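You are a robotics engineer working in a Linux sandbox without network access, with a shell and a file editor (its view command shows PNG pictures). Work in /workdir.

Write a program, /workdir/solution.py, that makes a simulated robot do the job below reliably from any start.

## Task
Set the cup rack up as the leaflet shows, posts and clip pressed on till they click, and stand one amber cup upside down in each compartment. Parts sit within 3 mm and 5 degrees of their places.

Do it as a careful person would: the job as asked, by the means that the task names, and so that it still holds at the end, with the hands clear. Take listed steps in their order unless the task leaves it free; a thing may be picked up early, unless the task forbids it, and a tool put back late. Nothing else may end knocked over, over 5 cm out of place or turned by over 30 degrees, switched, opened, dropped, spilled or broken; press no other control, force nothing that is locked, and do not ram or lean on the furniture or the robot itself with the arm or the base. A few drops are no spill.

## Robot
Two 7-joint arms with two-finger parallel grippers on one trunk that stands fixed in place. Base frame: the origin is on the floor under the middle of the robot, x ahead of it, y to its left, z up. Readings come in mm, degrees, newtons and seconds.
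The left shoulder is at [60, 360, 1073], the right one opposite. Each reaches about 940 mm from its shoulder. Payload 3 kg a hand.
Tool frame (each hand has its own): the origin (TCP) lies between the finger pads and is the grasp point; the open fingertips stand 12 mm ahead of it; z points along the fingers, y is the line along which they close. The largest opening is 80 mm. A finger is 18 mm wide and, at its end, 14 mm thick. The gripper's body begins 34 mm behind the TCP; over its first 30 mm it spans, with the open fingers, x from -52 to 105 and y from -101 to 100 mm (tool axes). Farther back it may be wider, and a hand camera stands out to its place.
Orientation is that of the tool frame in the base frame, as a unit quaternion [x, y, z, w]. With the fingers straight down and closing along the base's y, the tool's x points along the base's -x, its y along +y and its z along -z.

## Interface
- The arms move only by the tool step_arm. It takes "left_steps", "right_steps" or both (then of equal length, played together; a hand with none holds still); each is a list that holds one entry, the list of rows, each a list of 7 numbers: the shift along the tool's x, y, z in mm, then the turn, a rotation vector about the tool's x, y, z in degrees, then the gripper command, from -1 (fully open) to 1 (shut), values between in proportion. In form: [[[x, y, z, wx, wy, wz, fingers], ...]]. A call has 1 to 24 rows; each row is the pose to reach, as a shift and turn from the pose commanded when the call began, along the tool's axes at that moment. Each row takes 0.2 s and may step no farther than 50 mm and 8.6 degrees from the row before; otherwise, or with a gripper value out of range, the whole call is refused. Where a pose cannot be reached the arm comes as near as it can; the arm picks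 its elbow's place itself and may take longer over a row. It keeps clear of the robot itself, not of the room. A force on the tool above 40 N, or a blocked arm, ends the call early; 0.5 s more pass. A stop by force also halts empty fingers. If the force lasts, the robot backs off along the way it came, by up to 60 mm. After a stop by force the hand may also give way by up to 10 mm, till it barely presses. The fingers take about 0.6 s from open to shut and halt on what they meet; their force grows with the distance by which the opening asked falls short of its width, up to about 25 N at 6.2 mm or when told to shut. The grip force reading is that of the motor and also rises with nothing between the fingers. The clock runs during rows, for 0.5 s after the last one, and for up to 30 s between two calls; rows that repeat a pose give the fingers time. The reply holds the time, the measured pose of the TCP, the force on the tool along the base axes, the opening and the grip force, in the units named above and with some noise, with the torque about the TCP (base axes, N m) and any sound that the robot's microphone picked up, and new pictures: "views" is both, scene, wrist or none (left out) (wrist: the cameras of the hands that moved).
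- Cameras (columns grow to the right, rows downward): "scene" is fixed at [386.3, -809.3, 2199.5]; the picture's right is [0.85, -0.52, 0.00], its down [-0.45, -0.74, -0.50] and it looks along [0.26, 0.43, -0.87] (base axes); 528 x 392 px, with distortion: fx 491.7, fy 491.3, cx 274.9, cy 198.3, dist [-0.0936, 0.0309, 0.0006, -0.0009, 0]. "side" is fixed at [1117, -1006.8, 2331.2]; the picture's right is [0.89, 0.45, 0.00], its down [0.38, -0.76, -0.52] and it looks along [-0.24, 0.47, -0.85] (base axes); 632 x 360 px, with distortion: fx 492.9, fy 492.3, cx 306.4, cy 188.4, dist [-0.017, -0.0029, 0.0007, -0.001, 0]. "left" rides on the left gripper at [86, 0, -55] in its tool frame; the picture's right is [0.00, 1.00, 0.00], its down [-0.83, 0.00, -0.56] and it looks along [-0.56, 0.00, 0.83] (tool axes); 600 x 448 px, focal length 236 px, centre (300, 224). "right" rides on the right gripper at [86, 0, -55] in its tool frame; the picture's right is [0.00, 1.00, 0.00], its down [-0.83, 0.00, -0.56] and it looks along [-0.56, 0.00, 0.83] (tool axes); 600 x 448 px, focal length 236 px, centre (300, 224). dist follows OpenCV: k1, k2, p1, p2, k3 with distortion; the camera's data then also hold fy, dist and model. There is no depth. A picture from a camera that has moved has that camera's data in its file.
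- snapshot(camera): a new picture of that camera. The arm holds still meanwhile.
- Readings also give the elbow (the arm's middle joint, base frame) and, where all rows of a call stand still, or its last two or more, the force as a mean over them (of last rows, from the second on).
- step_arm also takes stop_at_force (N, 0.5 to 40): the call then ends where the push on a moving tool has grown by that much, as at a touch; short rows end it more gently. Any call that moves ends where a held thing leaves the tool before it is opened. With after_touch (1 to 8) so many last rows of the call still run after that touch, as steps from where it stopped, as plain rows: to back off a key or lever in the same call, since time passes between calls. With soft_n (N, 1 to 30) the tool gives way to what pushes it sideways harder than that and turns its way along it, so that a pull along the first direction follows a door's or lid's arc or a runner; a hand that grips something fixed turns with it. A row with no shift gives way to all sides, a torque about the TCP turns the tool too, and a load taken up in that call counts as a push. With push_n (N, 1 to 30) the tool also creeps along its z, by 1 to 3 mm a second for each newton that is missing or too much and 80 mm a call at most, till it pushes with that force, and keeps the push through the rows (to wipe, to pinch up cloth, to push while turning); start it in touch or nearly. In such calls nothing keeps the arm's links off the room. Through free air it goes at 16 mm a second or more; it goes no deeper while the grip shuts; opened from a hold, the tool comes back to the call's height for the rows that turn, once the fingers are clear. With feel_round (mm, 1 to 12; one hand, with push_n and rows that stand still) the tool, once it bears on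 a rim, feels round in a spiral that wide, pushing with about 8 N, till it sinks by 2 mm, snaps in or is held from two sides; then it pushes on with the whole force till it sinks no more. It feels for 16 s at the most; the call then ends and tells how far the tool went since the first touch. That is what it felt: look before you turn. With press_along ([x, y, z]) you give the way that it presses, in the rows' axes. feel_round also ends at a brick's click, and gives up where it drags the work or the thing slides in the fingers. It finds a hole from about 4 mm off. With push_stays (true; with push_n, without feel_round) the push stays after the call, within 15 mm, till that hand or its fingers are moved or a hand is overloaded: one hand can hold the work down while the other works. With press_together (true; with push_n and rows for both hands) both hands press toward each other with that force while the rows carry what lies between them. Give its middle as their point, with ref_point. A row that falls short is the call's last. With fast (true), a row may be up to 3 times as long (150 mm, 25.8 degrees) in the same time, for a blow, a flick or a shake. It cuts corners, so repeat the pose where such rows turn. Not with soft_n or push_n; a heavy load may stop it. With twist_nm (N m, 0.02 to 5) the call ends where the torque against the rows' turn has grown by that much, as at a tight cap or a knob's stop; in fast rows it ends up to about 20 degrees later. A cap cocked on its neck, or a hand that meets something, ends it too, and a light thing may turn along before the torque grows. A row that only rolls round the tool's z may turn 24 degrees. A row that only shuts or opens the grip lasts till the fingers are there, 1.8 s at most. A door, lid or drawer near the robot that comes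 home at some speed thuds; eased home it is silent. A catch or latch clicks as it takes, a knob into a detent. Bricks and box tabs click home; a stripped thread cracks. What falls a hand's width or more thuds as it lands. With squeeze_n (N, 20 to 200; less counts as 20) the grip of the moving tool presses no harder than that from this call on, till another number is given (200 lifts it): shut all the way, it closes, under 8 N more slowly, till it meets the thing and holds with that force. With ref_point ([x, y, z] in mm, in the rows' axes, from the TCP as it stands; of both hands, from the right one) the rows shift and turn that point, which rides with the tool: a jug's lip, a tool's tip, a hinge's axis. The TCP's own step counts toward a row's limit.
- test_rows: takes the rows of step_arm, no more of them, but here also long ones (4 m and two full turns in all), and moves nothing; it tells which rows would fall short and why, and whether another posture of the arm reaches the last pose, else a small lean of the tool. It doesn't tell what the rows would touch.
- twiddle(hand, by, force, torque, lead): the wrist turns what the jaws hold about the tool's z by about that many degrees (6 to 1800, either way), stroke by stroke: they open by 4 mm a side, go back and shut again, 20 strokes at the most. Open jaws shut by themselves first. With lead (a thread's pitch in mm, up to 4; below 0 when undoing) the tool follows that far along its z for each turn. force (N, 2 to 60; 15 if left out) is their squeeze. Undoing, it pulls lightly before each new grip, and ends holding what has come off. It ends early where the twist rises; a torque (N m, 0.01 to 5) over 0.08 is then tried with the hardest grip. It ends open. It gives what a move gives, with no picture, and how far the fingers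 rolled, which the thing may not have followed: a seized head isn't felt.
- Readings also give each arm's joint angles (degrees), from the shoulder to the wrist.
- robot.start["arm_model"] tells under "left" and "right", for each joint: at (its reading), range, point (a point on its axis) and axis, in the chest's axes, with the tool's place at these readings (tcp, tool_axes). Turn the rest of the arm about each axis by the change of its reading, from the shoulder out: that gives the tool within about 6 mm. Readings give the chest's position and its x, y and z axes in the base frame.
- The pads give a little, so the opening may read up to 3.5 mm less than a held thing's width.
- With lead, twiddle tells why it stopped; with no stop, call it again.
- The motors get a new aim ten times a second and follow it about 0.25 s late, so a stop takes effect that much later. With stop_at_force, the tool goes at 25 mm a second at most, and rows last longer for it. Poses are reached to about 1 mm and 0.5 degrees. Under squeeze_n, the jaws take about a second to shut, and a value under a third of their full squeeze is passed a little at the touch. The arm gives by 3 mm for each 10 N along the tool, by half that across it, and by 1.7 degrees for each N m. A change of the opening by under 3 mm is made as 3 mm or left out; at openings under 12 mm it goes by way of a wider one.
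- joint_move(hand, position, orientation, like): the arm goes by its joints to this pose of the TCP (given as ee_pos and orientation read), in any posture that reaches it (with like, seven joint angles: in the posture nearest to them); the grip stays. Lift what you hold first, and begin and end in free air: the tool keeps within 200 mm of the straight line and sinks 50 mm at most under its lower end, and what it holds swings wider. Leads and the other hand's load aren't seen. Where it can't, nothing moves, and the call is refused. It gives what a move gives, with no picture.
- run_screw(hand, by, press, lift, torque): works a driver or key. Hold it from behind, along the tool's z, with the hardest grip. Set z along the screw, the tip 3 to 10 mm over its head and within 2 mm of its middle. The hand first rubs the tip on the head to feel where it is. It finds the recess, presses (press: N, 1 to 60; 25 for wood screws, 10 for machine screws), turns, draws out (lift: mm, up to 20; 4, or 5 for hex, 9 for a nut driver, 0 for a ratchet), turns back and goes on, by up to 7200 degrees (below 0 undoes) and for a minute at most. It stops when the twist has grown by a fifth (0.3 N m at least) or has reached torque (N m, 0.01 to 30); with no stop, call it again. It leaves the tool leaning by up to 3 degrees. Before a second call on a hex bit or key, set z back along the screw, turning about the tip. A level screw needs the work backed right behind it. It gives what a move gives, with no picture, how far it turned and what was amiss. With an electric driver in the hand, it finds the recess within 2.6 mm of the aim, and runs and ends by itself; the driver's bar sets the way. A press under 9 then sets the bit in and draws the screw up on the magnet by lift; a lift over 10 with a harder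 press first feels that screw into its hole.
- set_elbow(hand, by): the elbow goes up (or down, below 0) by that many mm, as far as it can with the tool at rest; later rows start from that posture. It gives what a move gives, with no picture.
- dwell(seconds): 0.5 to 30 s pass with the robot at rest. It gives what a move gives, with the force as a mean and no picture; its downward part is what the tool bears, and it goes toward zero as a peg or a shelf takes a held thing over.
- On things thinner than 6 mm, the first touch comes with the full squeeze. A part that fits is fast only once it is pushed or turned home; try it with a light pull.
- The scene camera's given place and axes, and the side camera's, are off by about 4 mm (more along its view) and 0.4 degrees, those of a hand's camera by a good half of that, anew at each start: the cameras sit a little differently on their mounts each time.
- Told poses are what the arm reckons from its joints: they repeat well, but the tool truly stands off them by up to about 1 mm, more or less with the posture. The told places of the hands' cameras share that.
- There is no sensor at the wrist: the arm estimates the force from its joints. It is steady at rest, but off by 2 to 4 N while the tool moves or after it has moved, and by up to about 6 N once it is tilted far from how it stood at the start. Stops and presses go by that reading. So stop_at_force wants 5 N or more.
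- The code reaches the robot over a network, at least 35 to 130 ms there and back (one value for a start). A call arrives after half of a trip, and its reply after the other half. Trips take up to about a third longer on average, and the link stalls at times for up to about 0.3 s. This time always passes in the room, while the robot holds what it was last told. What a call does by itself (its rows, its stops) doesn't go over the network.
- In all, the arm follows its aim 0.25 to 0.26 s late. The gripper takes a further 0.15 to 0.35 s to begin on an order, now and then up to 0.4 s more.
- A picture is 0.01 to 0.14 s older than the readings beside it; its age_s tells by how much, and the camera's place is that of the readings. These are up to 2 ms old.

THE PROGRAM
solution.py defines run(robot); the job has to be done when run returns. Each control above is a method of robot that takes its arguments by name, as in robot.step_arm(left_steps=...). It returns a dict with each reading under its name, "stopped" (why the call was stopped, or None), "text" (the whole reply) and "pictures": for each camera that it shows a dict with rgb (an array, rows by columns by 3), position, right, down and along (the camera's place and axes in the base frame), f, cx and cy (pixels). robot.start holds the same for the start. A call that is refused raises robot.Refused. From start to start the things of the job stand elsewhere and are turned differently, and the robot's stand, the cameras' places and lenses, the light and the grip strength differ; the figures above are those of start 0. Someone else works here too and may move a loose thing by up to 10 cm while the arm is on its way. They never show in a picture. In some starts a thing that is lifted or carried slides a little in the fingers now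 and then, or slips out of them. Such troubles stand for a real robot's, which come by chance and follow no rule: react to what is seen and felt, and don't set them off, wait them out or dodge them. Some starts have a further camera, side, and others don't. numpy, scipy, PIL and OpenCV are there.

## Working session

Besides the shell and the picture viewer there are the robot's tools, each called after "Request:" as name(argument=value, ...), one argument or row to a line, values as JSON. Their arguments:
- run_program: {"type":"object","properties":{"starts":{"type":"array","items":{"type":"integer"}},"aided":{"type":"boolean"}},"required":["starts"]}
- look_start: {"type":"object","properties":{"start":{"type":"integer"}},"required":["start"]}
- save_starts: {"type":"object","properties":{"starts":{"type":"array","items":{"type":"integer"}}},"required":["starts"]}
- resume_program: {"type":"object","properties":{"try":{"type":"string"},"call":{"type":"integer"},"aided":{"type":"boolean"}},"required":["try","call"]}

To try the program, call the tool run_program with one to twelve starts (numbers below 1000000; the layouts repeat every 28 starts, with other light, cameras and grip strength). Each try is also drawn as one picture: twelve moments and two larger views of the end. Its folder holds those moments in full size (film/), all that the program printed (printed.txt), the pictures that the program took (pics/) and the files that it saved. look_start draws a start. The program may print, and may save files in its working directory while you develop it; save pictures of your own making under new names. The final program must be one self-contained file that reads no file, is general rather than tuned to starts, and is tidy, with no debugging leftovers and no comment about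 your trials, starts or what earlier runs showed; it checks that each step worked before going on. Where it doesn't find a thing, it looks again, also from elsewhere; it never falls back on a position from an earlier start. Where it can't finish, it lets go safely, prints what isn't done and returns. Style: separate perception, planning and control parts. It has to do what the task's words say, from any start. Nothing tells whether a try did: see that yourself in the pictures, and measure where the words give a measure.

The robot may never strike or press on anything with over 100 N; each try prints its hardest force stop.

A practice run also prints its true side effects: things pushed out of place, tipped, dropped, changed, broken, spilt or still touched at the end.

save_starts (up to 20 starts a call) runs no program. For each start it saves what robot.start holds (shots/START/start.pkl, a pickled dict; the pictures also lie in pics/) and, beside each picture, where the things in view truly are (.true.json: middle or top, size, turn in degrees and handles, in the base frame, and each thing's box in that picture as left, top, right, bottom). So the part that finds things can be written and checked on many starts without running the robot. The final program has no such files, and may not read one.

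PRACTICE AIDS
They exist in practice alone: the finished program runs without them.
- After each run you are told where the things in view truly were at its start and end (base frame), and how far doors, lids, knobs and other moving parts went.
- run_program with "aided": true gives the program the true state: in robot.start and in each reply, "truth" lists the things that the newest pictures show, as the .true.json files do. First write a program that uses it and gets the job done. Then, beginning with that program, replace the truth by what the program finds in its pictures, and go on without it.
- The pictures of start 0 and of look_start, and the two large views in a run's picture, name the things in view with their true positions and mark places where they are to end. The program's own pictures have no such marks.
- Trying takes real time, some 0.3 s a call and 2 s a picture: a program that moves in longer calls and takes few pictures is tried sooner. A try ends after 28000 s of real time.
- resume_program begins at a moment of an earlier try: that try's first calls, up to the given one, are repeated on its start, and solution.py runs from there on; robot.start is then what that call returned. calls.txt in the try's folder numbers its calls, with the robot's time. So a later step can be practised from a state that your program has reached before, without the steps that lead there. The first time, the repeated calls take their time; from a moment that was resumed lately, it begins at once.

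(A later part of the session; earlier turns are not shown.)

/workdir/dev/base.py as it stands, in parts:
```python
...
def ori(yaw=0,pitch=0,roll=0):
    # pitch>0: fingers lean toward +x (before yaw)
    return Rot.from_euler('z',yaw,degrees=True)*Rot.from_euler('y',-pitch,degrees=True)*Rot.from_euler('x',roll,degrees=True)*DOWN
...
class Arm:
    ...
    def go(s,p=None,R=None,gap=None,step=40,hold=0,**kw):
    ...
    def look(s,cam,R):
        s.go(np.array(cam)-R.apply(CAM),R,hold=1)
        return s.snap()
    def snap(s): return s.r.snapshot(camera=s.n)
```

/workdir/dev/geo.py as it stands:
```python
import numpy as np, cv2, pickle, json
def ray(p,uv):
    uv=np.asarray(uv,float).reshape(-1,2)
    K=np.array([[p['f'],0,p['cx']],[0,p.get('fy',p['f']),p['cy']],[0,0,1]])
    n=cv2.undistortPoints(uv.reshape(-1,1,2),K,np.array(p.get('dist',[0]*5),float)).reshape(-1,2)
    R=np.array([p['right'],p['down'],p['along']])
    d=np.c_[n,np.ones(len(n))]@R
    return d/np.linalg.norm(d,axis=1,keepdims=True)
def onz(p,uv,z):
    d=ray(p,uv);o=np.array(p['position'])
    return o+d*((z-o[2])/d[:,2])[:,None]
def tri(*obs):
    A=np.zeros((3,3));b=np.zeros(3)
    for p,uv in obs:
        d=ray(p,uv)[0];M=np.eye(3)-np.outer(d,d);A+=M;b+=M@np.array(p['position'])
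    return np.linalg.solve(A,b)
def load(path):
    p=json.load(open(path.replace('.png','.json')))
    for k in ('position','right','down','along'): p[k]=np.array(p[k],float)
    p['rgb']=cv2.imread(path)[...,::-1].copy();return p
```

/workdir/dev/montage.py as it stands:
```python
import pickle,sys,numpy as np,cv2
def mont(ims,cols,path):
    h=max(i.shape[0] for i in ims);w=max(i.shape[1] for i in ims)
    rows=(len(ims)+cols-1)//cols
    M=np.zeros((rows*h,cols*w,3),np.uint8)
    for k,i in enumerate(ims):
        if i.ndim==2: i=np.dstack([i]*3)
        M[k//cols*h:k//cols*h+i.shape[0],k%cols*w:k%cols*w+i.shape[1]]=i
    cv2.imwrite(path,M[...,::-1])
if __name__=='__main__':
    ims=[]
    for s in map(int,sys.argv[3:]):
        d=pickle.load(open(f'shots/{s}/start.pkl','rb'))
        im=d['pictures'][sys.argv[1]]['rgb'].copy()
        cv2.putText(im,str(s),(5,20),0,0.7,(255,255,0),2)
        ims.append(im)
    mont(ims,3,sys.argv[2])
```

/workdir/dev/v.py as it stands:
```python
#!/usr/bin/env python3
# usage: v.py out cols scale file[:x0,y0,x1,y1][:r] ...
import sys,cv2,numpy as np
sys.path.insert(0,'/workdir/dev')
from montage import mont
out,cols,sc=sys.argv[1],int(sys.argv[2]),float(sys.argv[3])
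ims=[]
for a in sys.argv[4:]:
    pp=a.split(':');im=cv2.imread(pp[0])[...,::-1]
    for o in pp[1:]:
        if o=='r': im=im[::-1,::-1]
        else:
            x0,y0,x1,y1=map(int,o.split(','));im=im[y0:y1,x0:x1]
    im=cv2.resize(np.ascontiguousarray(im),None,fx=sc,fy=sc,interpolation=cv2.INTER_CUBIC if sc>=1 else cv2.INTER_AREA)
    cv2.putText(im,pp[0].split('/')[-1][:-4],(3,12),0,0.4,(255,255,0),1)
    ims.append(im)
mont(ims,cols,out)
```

View /workdir/dev/a.png

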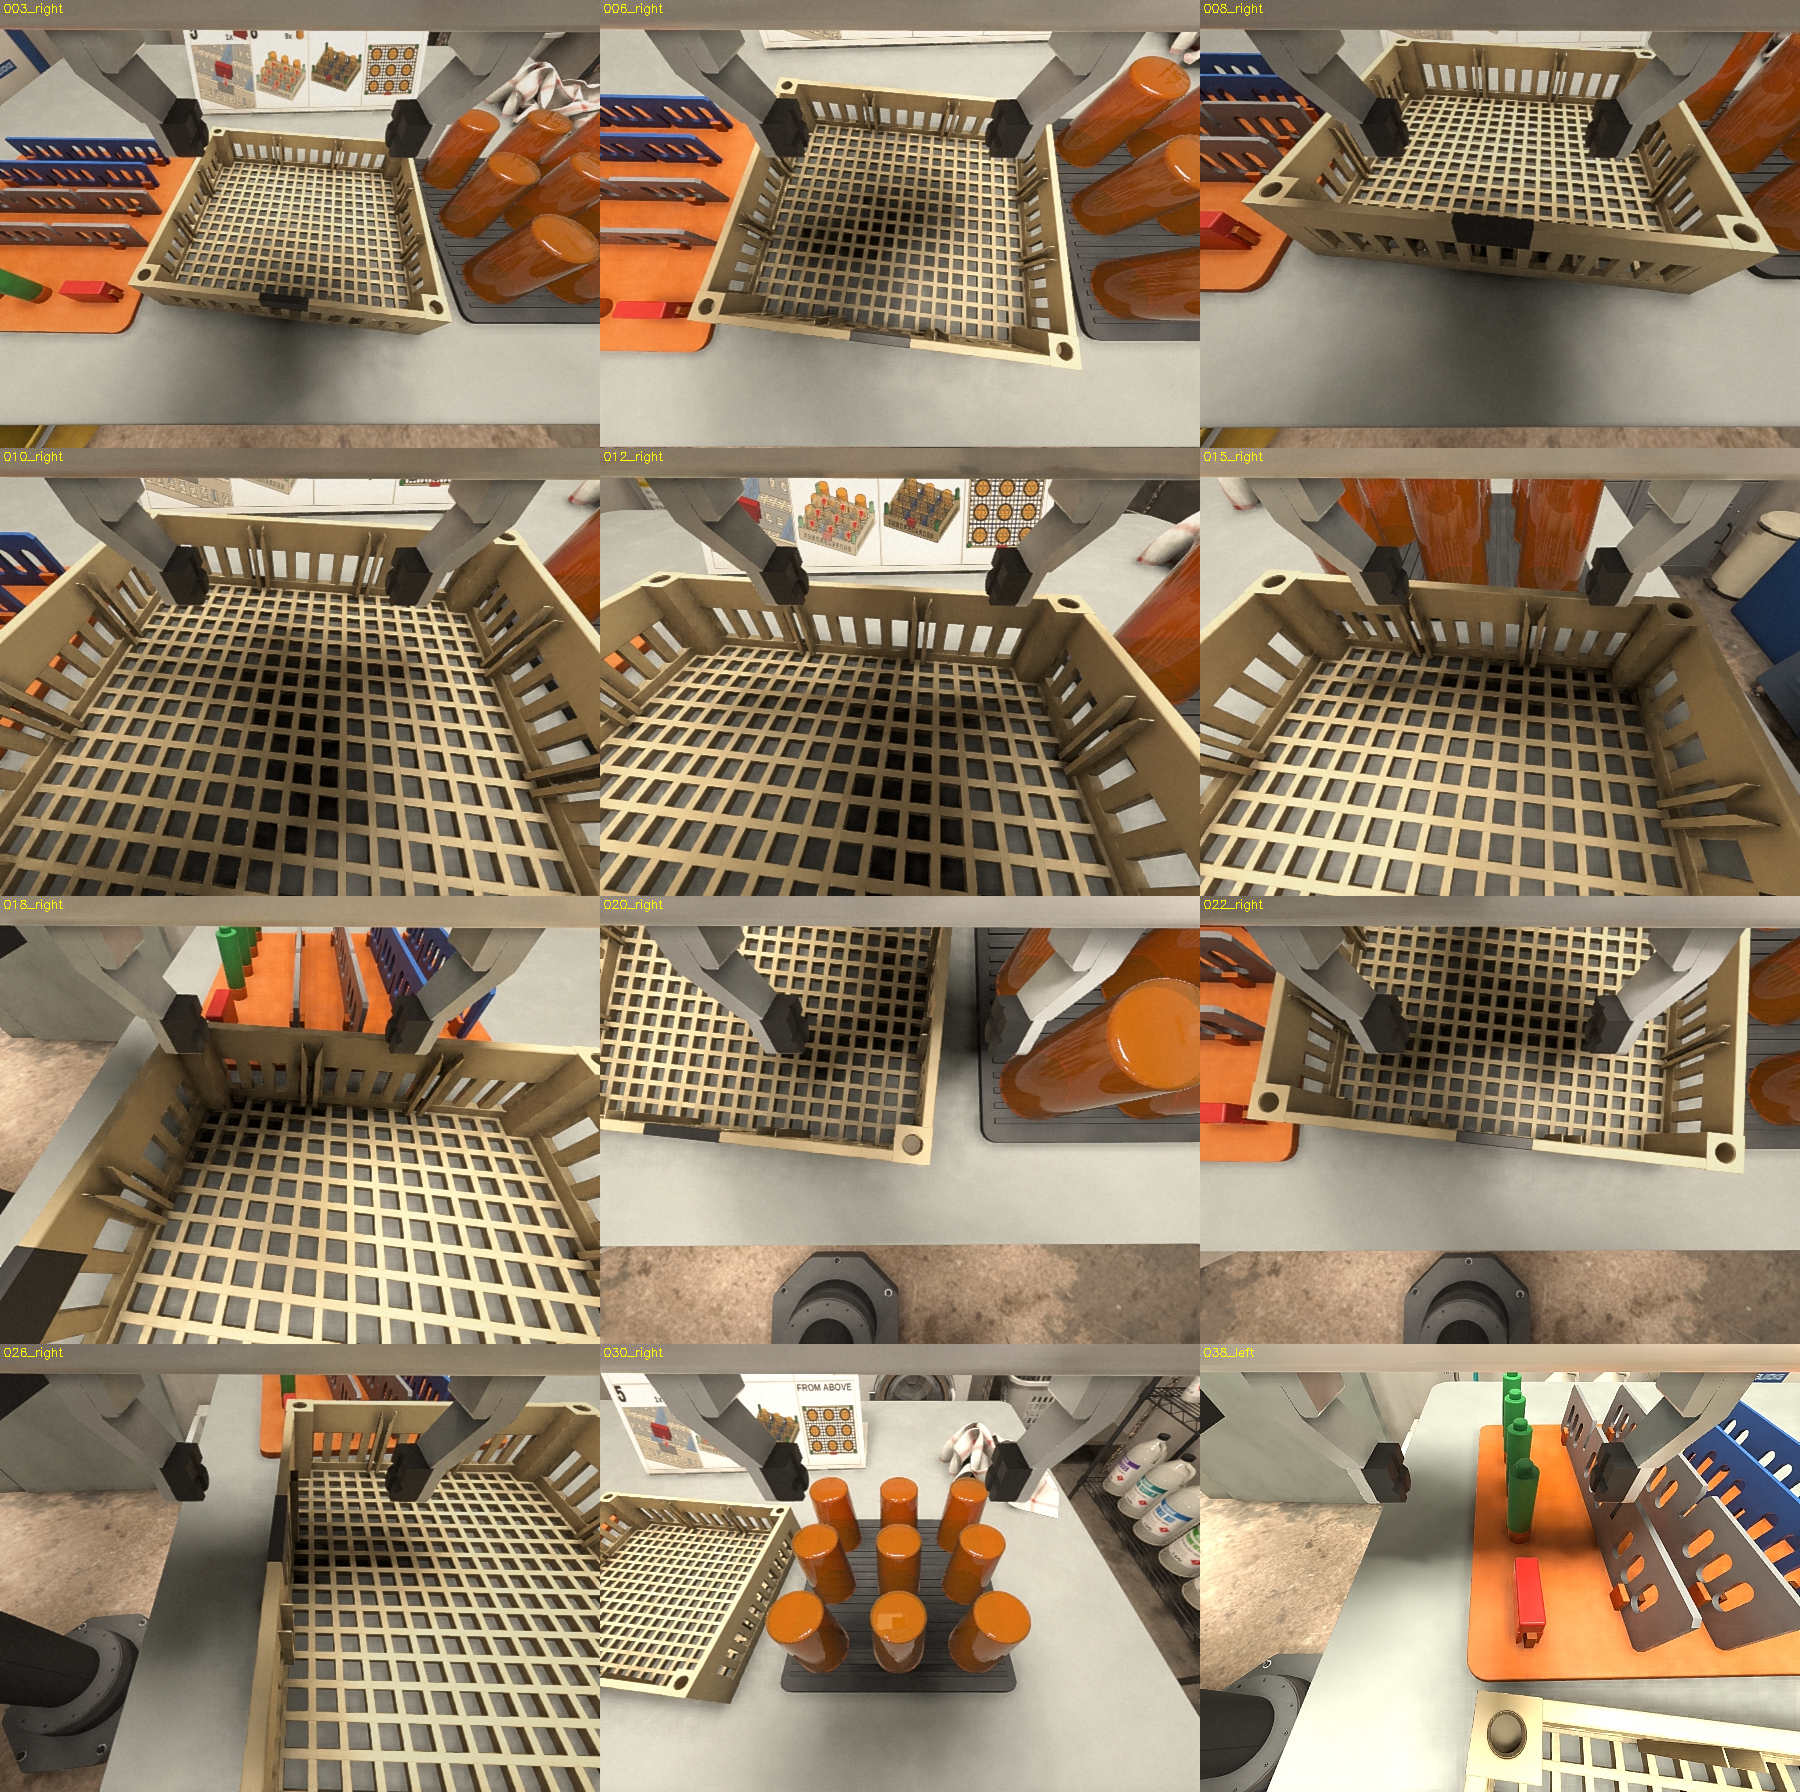

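```bash
cd /workdir/dev && cat >> geo.py <<'E'
def proj(p,X):
    X=np.asarray(X,float);sh=X.shape[:-1]
    R=np.array([p['right'],p['down'],p['along']])
    c=(X.reshape(-1,3)-p['position'])@R.T
    x,y=c[:,0]/c[:,2],c[:,1]/c[:,2]
    if 'dist' in p:
        k1,k2,p1,p2,k3=p['dist'];r=x*x+y*y;g=1+k1*r+k2*r*r+k3*r**3
        x,y=x*g+2*p1*x*y+p2*(r+2*x*x),y*g+p1*(r+2*y*y)+2*p2*x*y
    return np.c_[p['f']*x+p['cx'],p.get('fy',p['f'])*y+p['cy']].reshape(*sh,2)
def ortho(p,O,A,B,ar,br,s,grid=10,off=-0.5):
    """plane O + a*A + b*B; a to the right, b upward"""
    a=np.arange(ar[0],ar[1],1/s);b=np.arange(br[1],br[0],-1/s)
    X=np.array(O)+a[None,:,None]*np.array(A)+b[:,None,None]*np.array(B)
    uv=(proj(p,X)+off).astype(np.float32)
    im=cv2.remap(p['rgb'],uv[...,0],uv[...,1],cv2.INTER_CUBIC)
    ov=im.copy()
    if grid:
        for g in range(int(np.ceil(ar[0]/grid))*grid,int(ar[1]),grid):
            x=int(round((g-ar[0])*s));cv2.line(ov,(x,0),(x,9999),(0,255,255),1);cv2.putText(im,str(g),(x+1,10),0,0.35,(255,0,255),1)
        for g in range(int(np.ceil(br[0]/grid))*grid,int(br[1]),grid):
            y=int(round((br[1]-g)*s));cv2.line(ov,(0,y),(9999,y),(0,255,255),1);cv2.putText(im,str(g),(1,y-1),0,0.35,(255,0,255),1)
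        im=cv2.addWeighted(im,0.78,ov,0.22,0)
    return im
def axes(yaw):
    a=np.radians(yaw);return np.array([np.cos(a),np.sin(a),0]),np.array([-np.sin(a),np.cos(a),0]),np.array([0,0,1.])
E
python3 - <<'E'
from geo import *
from montage import mont
P=lambda n:load(f'../runs/004_start0/pics/{n}.png')
U,V,Z=axes(-6);O=np.array([769,-125,0.])
ims=[ortho(P('006_right'),O+802*Z,-V,U,(-145,145),(-125,125),3,20)]
mont(ims,1,'a.png')
ims=[ortho(P('020_right'),O+802*Z,-V,U,(90,145),(-125,-70),8),
 ortho(P('022_right'),O+802*Z,-V,U,(-30,25),(-135,-80),8),
 ortho(P('012_right'),O+101*U,-V,Z,(15,70),(750,805),8),
 ortho(P('015_right'),O-121*V,-U,Z,(10,65),(750,805),8),
 ortho(P('018_right'),O+121*V,U,Z,(-65,-10),(750,805),8),
 ortho(P('018_right'),O+34*U,V,Z,(90,145),(750,805),8),
 ortho(P('008_right'),O-115*U,-V,Z,(-30,25),(750,805),8),
 ortho(P('038_left'),O+802*Z,-V,U,(-145,-90),(-125,-70),8),
 ]
ims=[np.clip(i*1.0,0,255).astype(np.uint8) if k in(0,1,7) else np.clip(i*1.8,0,255).astype(np.uint8) for k,i in enumerate(ims)]
mont(ims,4,'b.png')
E
```

```text
(no output)
```

View /workdir/dev/a.png

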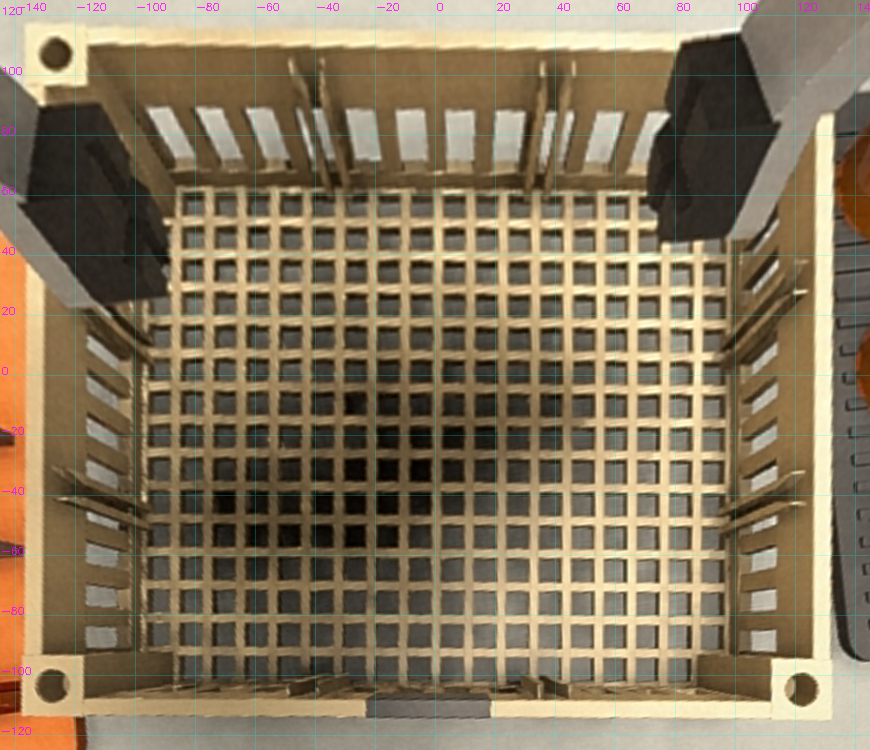

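View /workdir/dev/b.png

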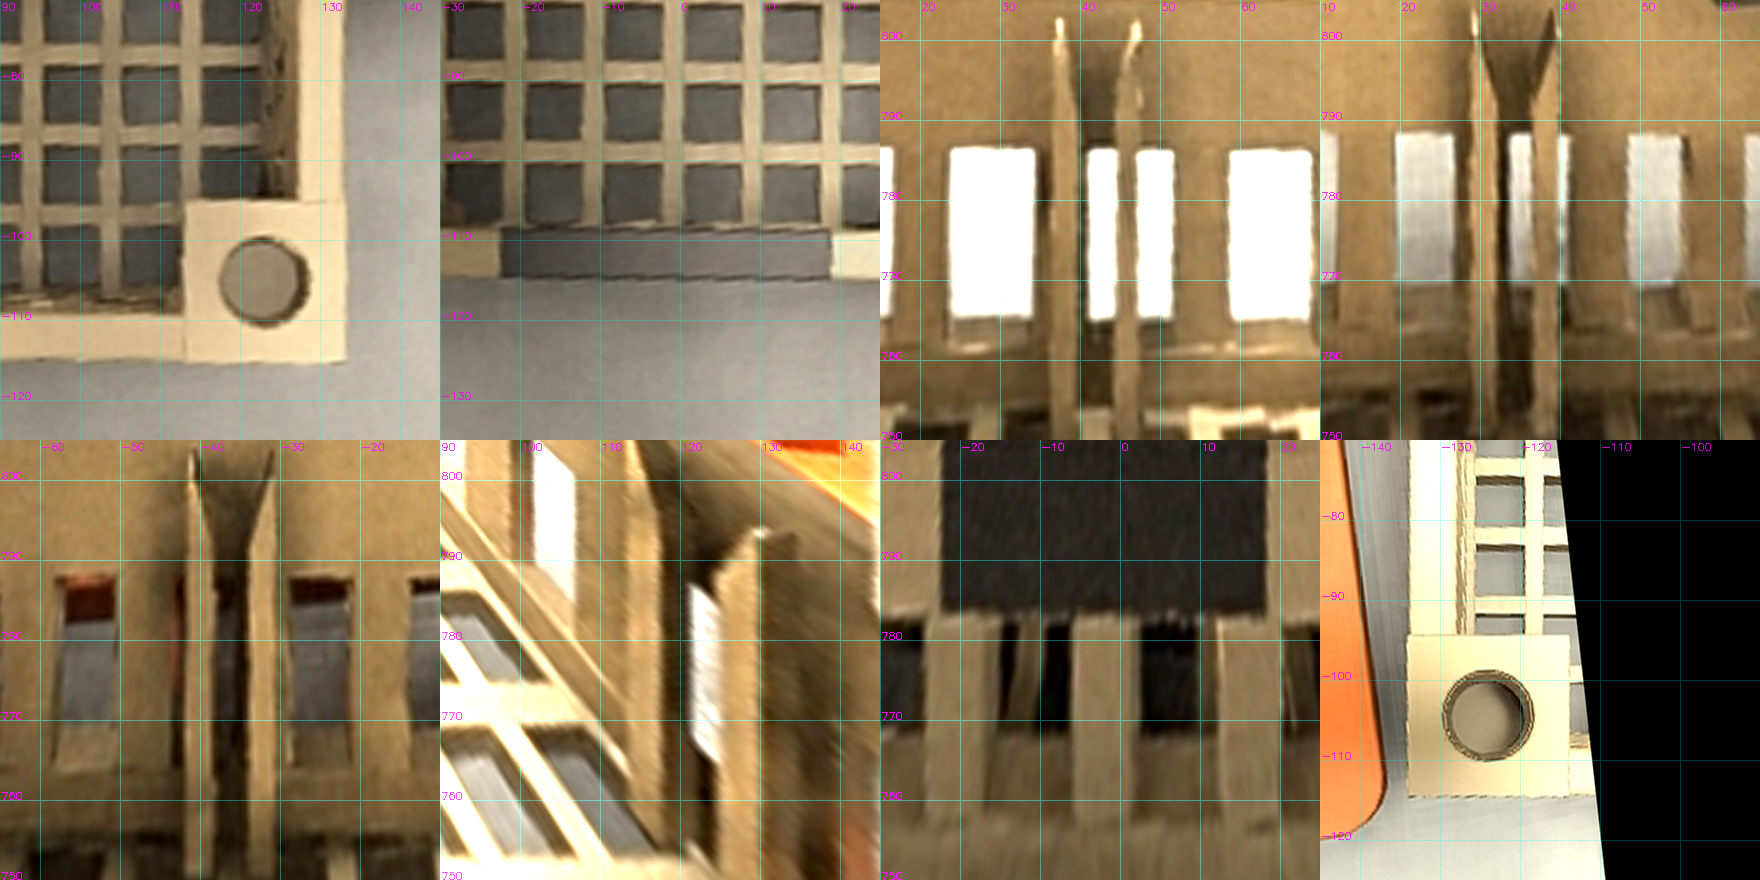

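```bash
cd /workdir
cat > dev/e3.py <<'E'
def run(robot):
    L=Arm(robot,'left');R=Arm(robot,'right')
    L.go([720,430,900],ori(0,0))
    L.go([720,430,790],ori(0,0))
    for g in (80,60,44,30,18,4,0):
        L.go(gap=g,hold=4);L.snap()
    L.go([600,0,1000],ori(0,0),gap=30)
    R.look([600,-300,1000],ori(90,56))
    L.go([600,0,1000],ori(-90,0),gap=30)
    R.snap()
    L.go(gap=80,hold=4)
    R.snap()
    R.go([500,-350,1000],ori(0,0))
    for P in ([700,-60,900],[720,-70,900],[600,100,900]):
        L.go(P,ori(-90,0))
        o=robot.dwell(seconds=1);print(np.array(o['left_ee_pos'])-L.p)
        for d in ([.3,0,0],[.3,0,0],[-.3,0,0],[-.3,0,0],[0,.5,0],[0,-.5,0],[0,-.5,0],[1,0,0],[-1,0,0],[0,0,-5],[0,0,-5],[0,0,-20],[0,0,5]):
            L.go(L.p+d)
    L.go([800,200,900],ori(0,0))
    print(robot.test_rows(left_steps=[[[-k*10,0,110,0,0,0,-1] for k in range(8)]]))
E
cat dev/base.py dev/e3.py > solution.py
```

```text
(no output)
```

Request:
run_program(
  starts=[0],
  aided=true,
)

```text
start 0: the program ran to its end; ended at 76 s after 71 calls; force stops 0; side effects: none; picture: runs/005_start0/film.png
truly, at the start (base frame, mm): cup rack middle [769.0, -125.0, 771.0], turned -96.0 degrees; long divider middle [739.0, 183.0, 770.0], turned -91.0 degrees; long divider middle [787.0, 183.0, 770.0], turned -91.0 degrees; short divider middle [835.0, 182.0, 770.0], turned -91.0 degrees; short divider middle [883.0, 181.0, 770.0], turned -91.0 degrees; amber cup middle [855.0, -336.0, 796.0], turned -90.0 degrees; amber cup middle [855.0, -420.0, 796.0], turned -90.0 degrees; amber cup middle [855.0, -504.0, 796.0], turned -90.0 degrees; amber cup middle [775.0, -336.0, 796.0], turned -90.0 degrees; amber cup middle [775.0, -420.0, 796.0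], turned -90.0 degrees; amber cup middle [775.0, -504.0, 796.0], turned -90.0 degrees; amber cup middle [695.0, -336.0, 796.0], turned -90.0 degrees; amber cup middle [695.0, -420.0, 796.0], turned -90.0 degrees; amber cup middle [695.0, -504.0, 796.0], turned -90.0 degrees; stacking post middle [679.0, 296.0, 778.0], turned -91.0 degrees; stacking post middle [678.0, 246.0, 778.0], turned -91.0 degrees
truly, at the end (base frame, mm): cup rack middle [769.0, -125.0, 771.0], turned -96.0 degrees; long divider middle [739.0, 183.0, 770.0], turned -91.0 degrees; long divider middle [787.0, 183.0, 770.0], turned -91.0 degrees; short divider middle [835.0, 182.0, 770.0], turned -91.0 degrees; short divider middle [883.0, 181.0, 770.0], turned -91.0 degrees; amber cup middle [855.0, -336.0, 796.0], turned -90.0 degrees; amber cup middle [855.0, -420.0, 796.0], turned -90.0 degrees; amber cup middle [855.0, -504.0, 796.0], turned -90.0 degrees; amber cup middle [775.0, -336.0, 796.0], turned -90.0 degrees; amber cup middle [775.0, -420.0, 796.0], turned -90.0 degrees; amber cup middle [775.0, -504.0, 796.0], turned -90.0 degrees; amber cup middle [695.0, -336.0, 796.0], turned -90.0 degrees; amber cup middle [695.0, -420.0, 796.0], turned -90.0 degrees; amber cup middle [695.0, -504.0, 796.0], turned -90.0 degrees; stacking post middle [679.0, 296.0, 778.0], turned -91.0 degrees; stacking post middle [678.0, 246.0, 778.0], turned -91.0 degrees
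ll short': 'row 7, 8 (row 7: the arm is stretched; short by 13.0 mm and 0.0 degrees; no clear posture reaches the last pose from here; it does with the tool turned by [0.0, -30.0, 0.0] degrees about the base axes)', 'truth': [{'name': 'cup rack', 'centre': [769.0, -125.0, 771.0], 'size': [270.0, 230.0, 62.0], 'yaw': -96.0, 'tilt': 0, 'foot_top_z': [740.0, 802.0]}, {'name': 'long divider', 'centre': [739.0, 183.0, 770.0], 'size': [256.0, 4.0, 44.0], 'yaw': -91.0, 'tilt': 0, 'foot_top_z': [748.0, 792.0]}, {'name': 'long divider', 'centre': [787.0, 183.0, 770.0], 'size': [256.0, 4.0, 44.0], 'yaw': -91.0, 'tilt': 0, 'foot_top_z': [748.0, 792.0]}, {'name': 'short divider', 'centre': [835.0, 182.0, 770.0], 'size': [216.0, 4.0, 44.0], 'yaw': -91.0, 'tilt': 0, 'foot_top_z': [748.0, 792.0]}, {'name': 'short divider', 'centre': [883.0, 181.0, 770.0], 'size': [216.0, 4.0, 44.0], 'yaw': -91.0, 'tilt': 0, 'foot_top_z': [748.0, 792.0]}, {'name': 'amber cup', 'centre': [855.0, -336.0, 796.0], 'size': [56.0, 56.0, 92.0], 'yaw': -90.0, 'tilt': 0, 'foot_top_z': [750.0, 842.0]}, {'name': 'amber cup', 'centre': [855.0, -420.0, 796.0], 'size': [56.0, 56.0, 92.0], 'yaw': -90.0, 'tilt': 0, 'foot_top_z': [750.0, 842.0]}, {'name': 'amber cup', 'centre': [855.0, -504.0, 796.0], 'size': [56.0, 56.0, 92.0], 'yaw': -90.0, 'tilt': 0, 'foot_top_z': [750.0, 842.0]}, {'name': 'amber cup', 'centre': [775.0, -336.0, 796.0], 'size': [56.0, 56.0, 92.0], 'yaw': -90.0, 'tilt': 0, 'foot_top_z': [750.0, 842.0]}, {'name': 'amber cup', 'centre': [775.0, -420.0, 796.0], 'size': [56.0, 56.0, 92.0], 'yaw': -90.0, 'tilt': 0, 'foot_top_z': [750.0, 842.0]}, {'name': 'amber cup', 'centre': [775.0, -504.0, 796.0], 'size': [56.0, 56.0, 92.0], 'yaw': -90.0, 'tilt': 0, 'foot_top_z': [750.0, 842.0]}, {'name': 'amber cup', 'centre':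 [695.0, -336.0, 796.0], 'size': [56.0, 56.0, 92.0], 'yaw': -90.0, 'tilt': 0, 'foot_top_z': [750.0, 842.0]}, {'name': 'amber cup', 'centre': [695.0, -420.0, 796.0], 'size': [56.0, 56.0, 92.0], 'yaw': -90.0, 'tilt': 0, 'foot_top_z': [750.0, 842.0]}, {'name': 'amber cup', 'centre': [695.0, -504.0, 796.0], 'size': [56.0, 56.0, 92.0], 'yaw': -90.0, 'tilt': 0, 'foot_top_z': [750.0, 842.0]}, {'name': 'stacking post', 'centre': [679.0, 296.0, 778.0], 'size': [18.0, 18.0, 60.0], 'yaw': -91.0, 'tilt': 0, 'foot_top_z': [748.0, 808.0]}, {'name': 'stacking post', 'centre': [678.0, 246.0, 778.0], 'size': [18.0, 18.0, 60.0], 'yaw': -91.0, 'tilt': 0, 'foot_top_z': [748.0, 808.0]}], 'pictures': {}}
```

```bash
cd /workdir/runs/005_start0; cut -c1-130 printed.txt | sed -n '3,9p;16,45p'; cd pics; /workdir/dev/v.py /workdir/dev/a.png 3 1.0 $(ls *_left.png | tail -n +2 | sed -n '1p;3p;4p;5p;6p;7p' | sed 's/$/:r/') $(ls *_right.png | tail -n +2| sed 's/$/:r/')
```

```text
left t 5.3 aim [720. 430. 790.] err [-0.2 -0.2  0.4] [0. 0. 0.] F [-1.3 -1.2  0. ] gap 80.0
left t 7.4 aim [720. 430. 790.] err [-0.2 -0.2  0.4] [0. 0. 0.] F [-1.4 -1.2 -0.1] gap 60.1
left t 9.5 aim [720. 430. 790.] err [-0.2 -0.2  0.4] [0. 0. 0.] F [-1.4 -1.2 -0.1] gap 44.0
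left t 11.3 aim [720. 430. 790.] err [-0.2 -0.2  0.4] [0. 0. 0.] F [-1.5 -1.1  0. ] gap 30.1
left t 13.4 aim [720. 430. 790.] err [-0.2 -0.2  0.4] [0. 0. 0.] F [-1.4 -1.2  0. ] gap 18.0
left t 15.5 aim [720. 430. 790.] err [-0.2 -0.2  0.4] [0. 0. 0.] F [-1.4 -1.2 -0.1] gap 4.0
left t 17.1 aim [720. 430. 790.] err [-0.2 -0.2  0.4] [0. 0. 0.] F [-1.3 -1.1 -0.2] gap 0.0
[-0.8  0.3 -0.6]
left t 37.2 aim [700.3 -60.  900. ] err [-0.6  0.  -0.2] [ 0.2  0.  -0.1] F [ 0.5 -0.7  1.2] gap 79.7
left t 38.0 aim [700.6 -60.  900. ] err [-0.7  0.1  0.3] [ 0.2  0.  -0. ] F [ 0.5 -0.7  1.4] gap 79.7
left t 38.8 aim [700.3 -60.  900. ] err [-0.4  0.1  0.2] [ 0.2  0.  -0. ] F [ 0.5 -0.8  1.3] gap 79.7
left t 39.5 aim [700. -60. 900.] err [-0.1  0.1  0.2] [ 0.2  0.  -0. ] F [ 0.5 -0.8  1.4] gap 79.7
left t 40.3 aim [700.  -59.5 900. ] err [-0.1 -0.4  0.2] [ 0.2  0.  -0. ] F [ 0.5 -0.8  1.2] gap 79.7
left t 41.1 aim [700. -60. 900.] err [-0.1  0.1  0.2] [ 0.2  0.  -0. ] F [ 0.6 -0.7  1.2] gap 79.7
left t 41.9 aim [700.  -60.5 900. ] err [-0.1  0.6  0.2] [ 0.2  0.  -0. ] F [ 0.5 -0.8  1.2] gap 79.7
left t 42.7 aim [701.  -60.5 900. ] err [-0.1  0.2  0. ] [ 0.2  0.  -0. ] F [ 0.5 -0.1  0.9] gap 79.7
left t 43.5 aim [700.  -60.5 900. ] err [-0.5 -0.2  0.2] [ 0.2  0.  -0.1] F [ 0.3 -0.6  1.3] gap 79.7
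left t 44.2 aim [700.  -60.5 895. ] err [-0.2 -0.6  0. ] [ 0.2  0.  -0.1] F [ 0.4 -0.2  1.3] gap 79.7
left t 45.0 aim [700.  -60.5 890. ] err [-0.4 -0.3  0. ] [ 0.2  0.  -0. ] F [ 1.  -0.1  1.7] gap 79.7
left t 45.8 aim [700.  -60.5 870. ] err [ 0.2 -0.3  0. ] [ 0.1 -0.1 -0. ] F [ 1.3 -2.7  1.9] gap 79.7
left t 46.6 aim [700.  -60.5 875. ] err [-0.2 -0.3 -0.4] [ 0.2  0.  -0. ] F [ 1.3 -1.8  0.7] gap 79.7
left t 47.4 aim [720. -70. 900.] err [ 0.4  0.1 -0.4] [ 0.1  0.1 -0.2] F [ 0.9 -1.5 -0.8] gap 79.7
[ 0.2 -0.2 -0.5]
left t 49.8 aim [720.3 -70.  900. ] err [-0.1 -0.1 -0.5] [ 0.2  0.  -0.2] F [ 0.8 -1.1 -0.5] gap 79.7
left t 50.5 aim [720.6 -70.  900. ] err [-0.4 -0.1 -0.5] [ 0.2  0.  -0.2] F [ 0.8 -1.1 -0.5] gap 79.7
left t 51.3 aim [720.3 -70.  900. ] err [-0.1 -0.2 -0.5] [ 0.2  0.  -0.2] F [ 0.8 -1.2 -0.5] gap 79.7
left t 52.1 aim [720. -70. 900.] err [ 0.2 -0.2 -0.5] [ 0.2  0.  -0.2] F [ 0.8 -1.1 -0.5] gap 79.7
left t 52.9 aim [720.  -69.5 900. ] err [ 0.2 -0.7 -0.5] [ 0.2  0.  -0.2] F [ 0.8 -1.1 -0.4] gap 79.7
left t 53.7 aim [720. -70. 900.] err [ 0.2 -0.1 -0.5] [ 0.2  0.  -0.2] F [ 0.9 -1.2 -0.4] gap 79.7
left t 54.5 aim [720.  -70.5 900. ] err [ 0.2  0.4 -0.5] [ 0.2  0.  -0.2] F [ 0.8 -1.2 -0.4] gap 79.7
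left t 55.3 aim [721.  -70.5 900. ] err [-0.3  0.  -0.4] [ 0.2  0.  -0.2] F [ 0.2 -1.5  0. ] gap 79.7
left t 56.0 aim [720.  -70.5 900. ] err [-0.2  0.   0.4] [ 0.2  0.  -0. ] F [ 0.5 -1.7  0.1] gap 79.7
left t 56.8 aim [720.  -70.5 895. ] err [-0.6 -0.2 -0.3] [ 0.2  0.  -0.2] F [ 0.4 -2.3  0.7] gap 79.7
left t 57.6 aim [720.  -70.5 890. ] err [-0.5 -0.2 -0.2] [ 0.2  0.  -0. ] F [ 0.  -1.8  1.8] gap 79.7
left t 58.4 aim [720.  -70.5 870. ] err [-0.7 -0.5  0.3] [ 0.1 -0.1 -0.2] F [-1.1 -0.5  1.4] gap 79.7
left t 59.2 aim [720.  -70.5 875. ] err [-0.5  0.  -0.2] [ 0.2  0.  -0. ] F [-1.  -0.9 -0.8] gap 79.7
left t 61.1 aim [600. 100. 900.] err [-0.2  0.5 -0.3] [ 0.1 -0.1 -0. ] F [ 0.3 -1.2  1.6] gap 79.7
```

View /workdir/dev/a.png

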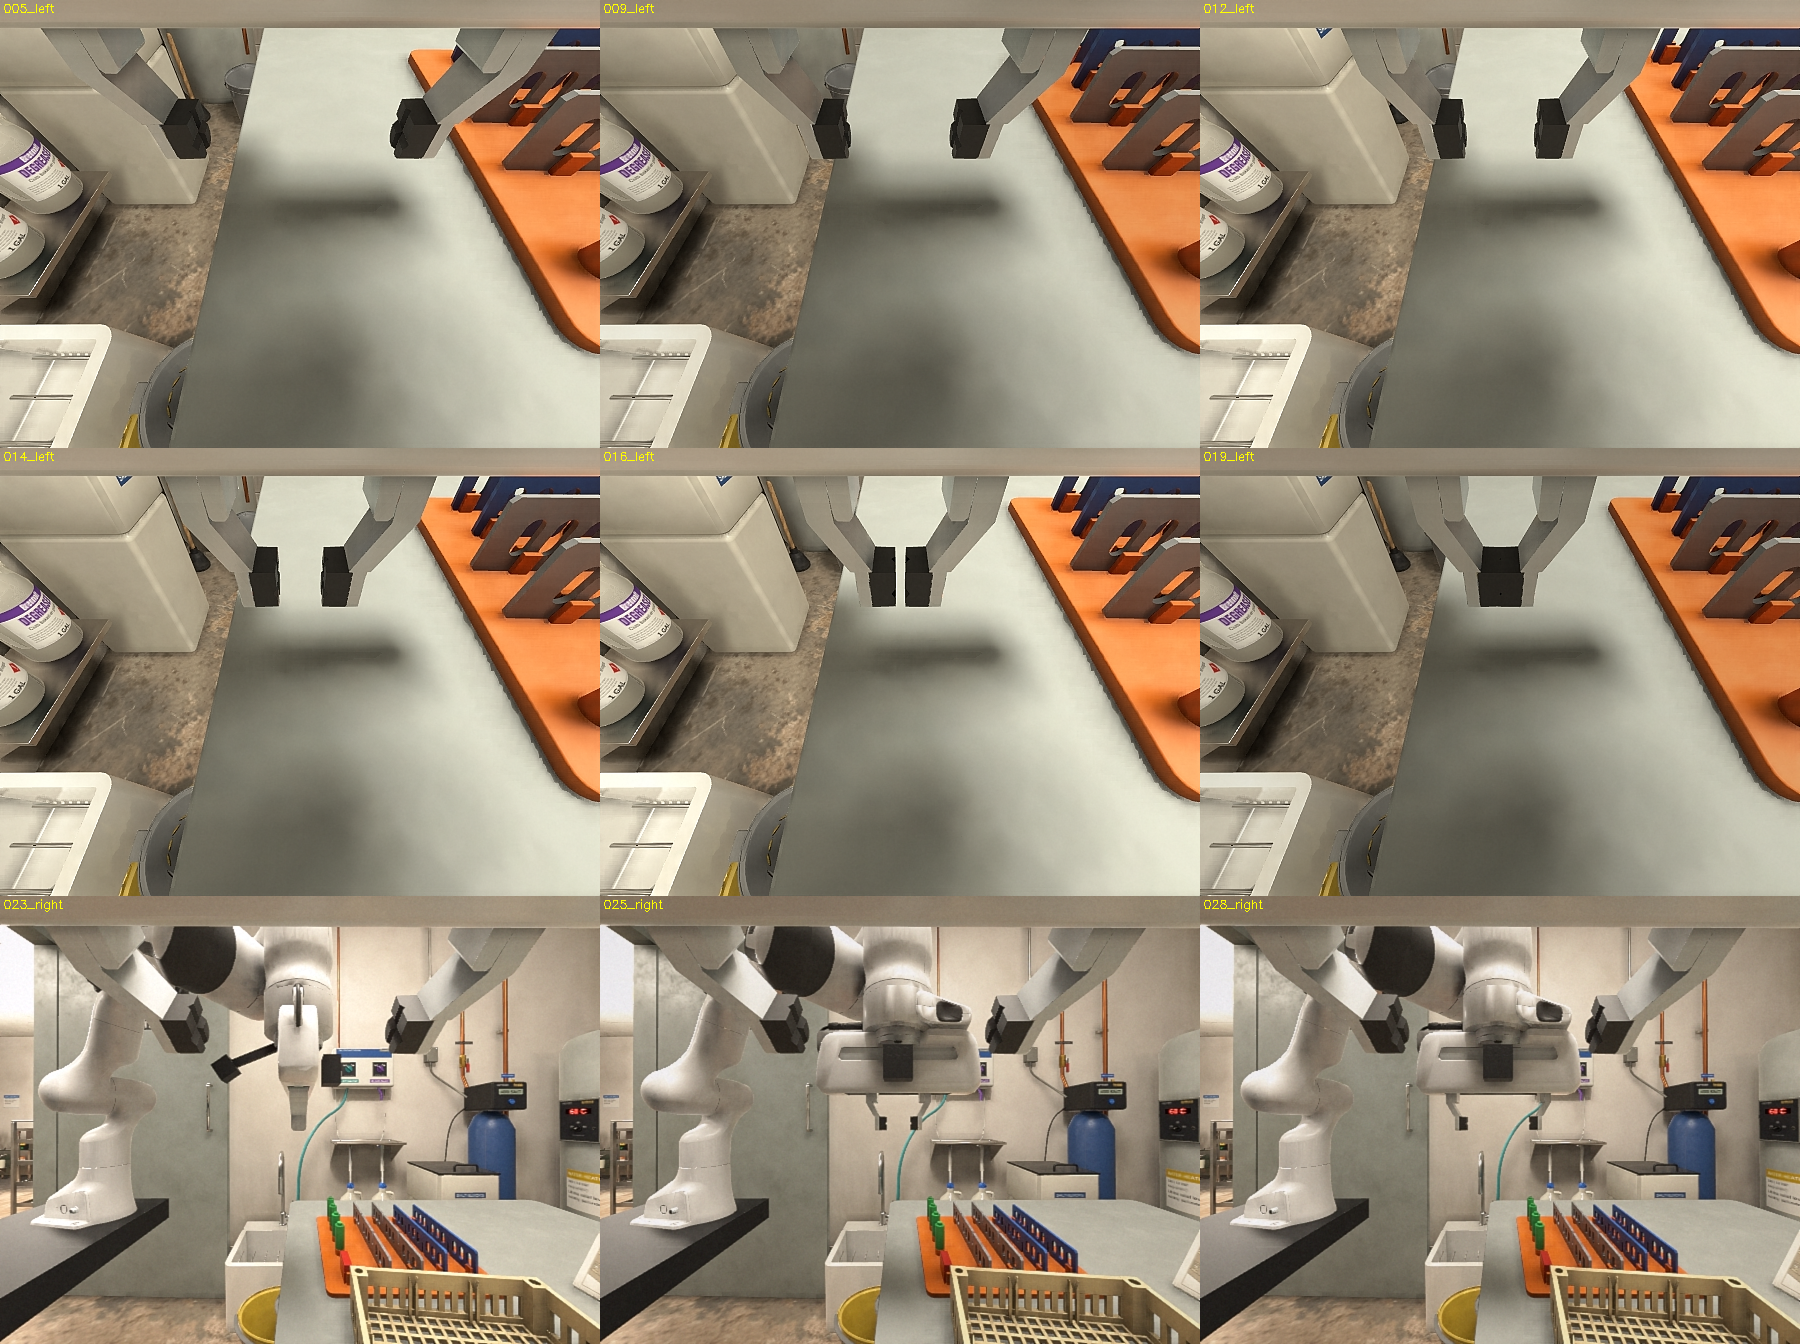

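```bash
cd /workdir/dev && python3 - <<'E'
from geo import *
from montage import mont
P=lambda n:load(f'../runs/005_start0/pics/{n}.png')
X,Y,Z=np.eye(3)
O=np.array([600,0,1000.])
ims=[ortho(P('023_right'),O,X,Z,(-120,120),(-25,175),3.2,20),ortho(P('025_right'),O,X,Z,(-120,120),(-25,175),3.2,20)]
mont(ims,2,'a.png')
P=lambda n:load(f'../runs/003_start0/pics/{n}.png')
U,V,Z=axes(-0.8);O=np.array([739,183.3,0.])
a=ortho(P('030_left'),O-2*U,-V,Z,(-140,140),(740,800),5.5)
b=ortho(P('037_left'),O-2*U,-V,Z,(-140,140),(740,800),5.5)
c=ortho(P('030_left'),O+94*U,-V,Z,(-140,140),(740,800),5.5)
d=ortho(P('037_left'),O-62*U,-V,Z,(-140,140),(735,820),5.5)
e=ortho(P('032_left'),O+748*Z,-V,U,(-154,154),(-110,-30),5)
mont([np.vstack([a,b,c,d,e])],1,'b.png')
E
```

```text
(no output)
```

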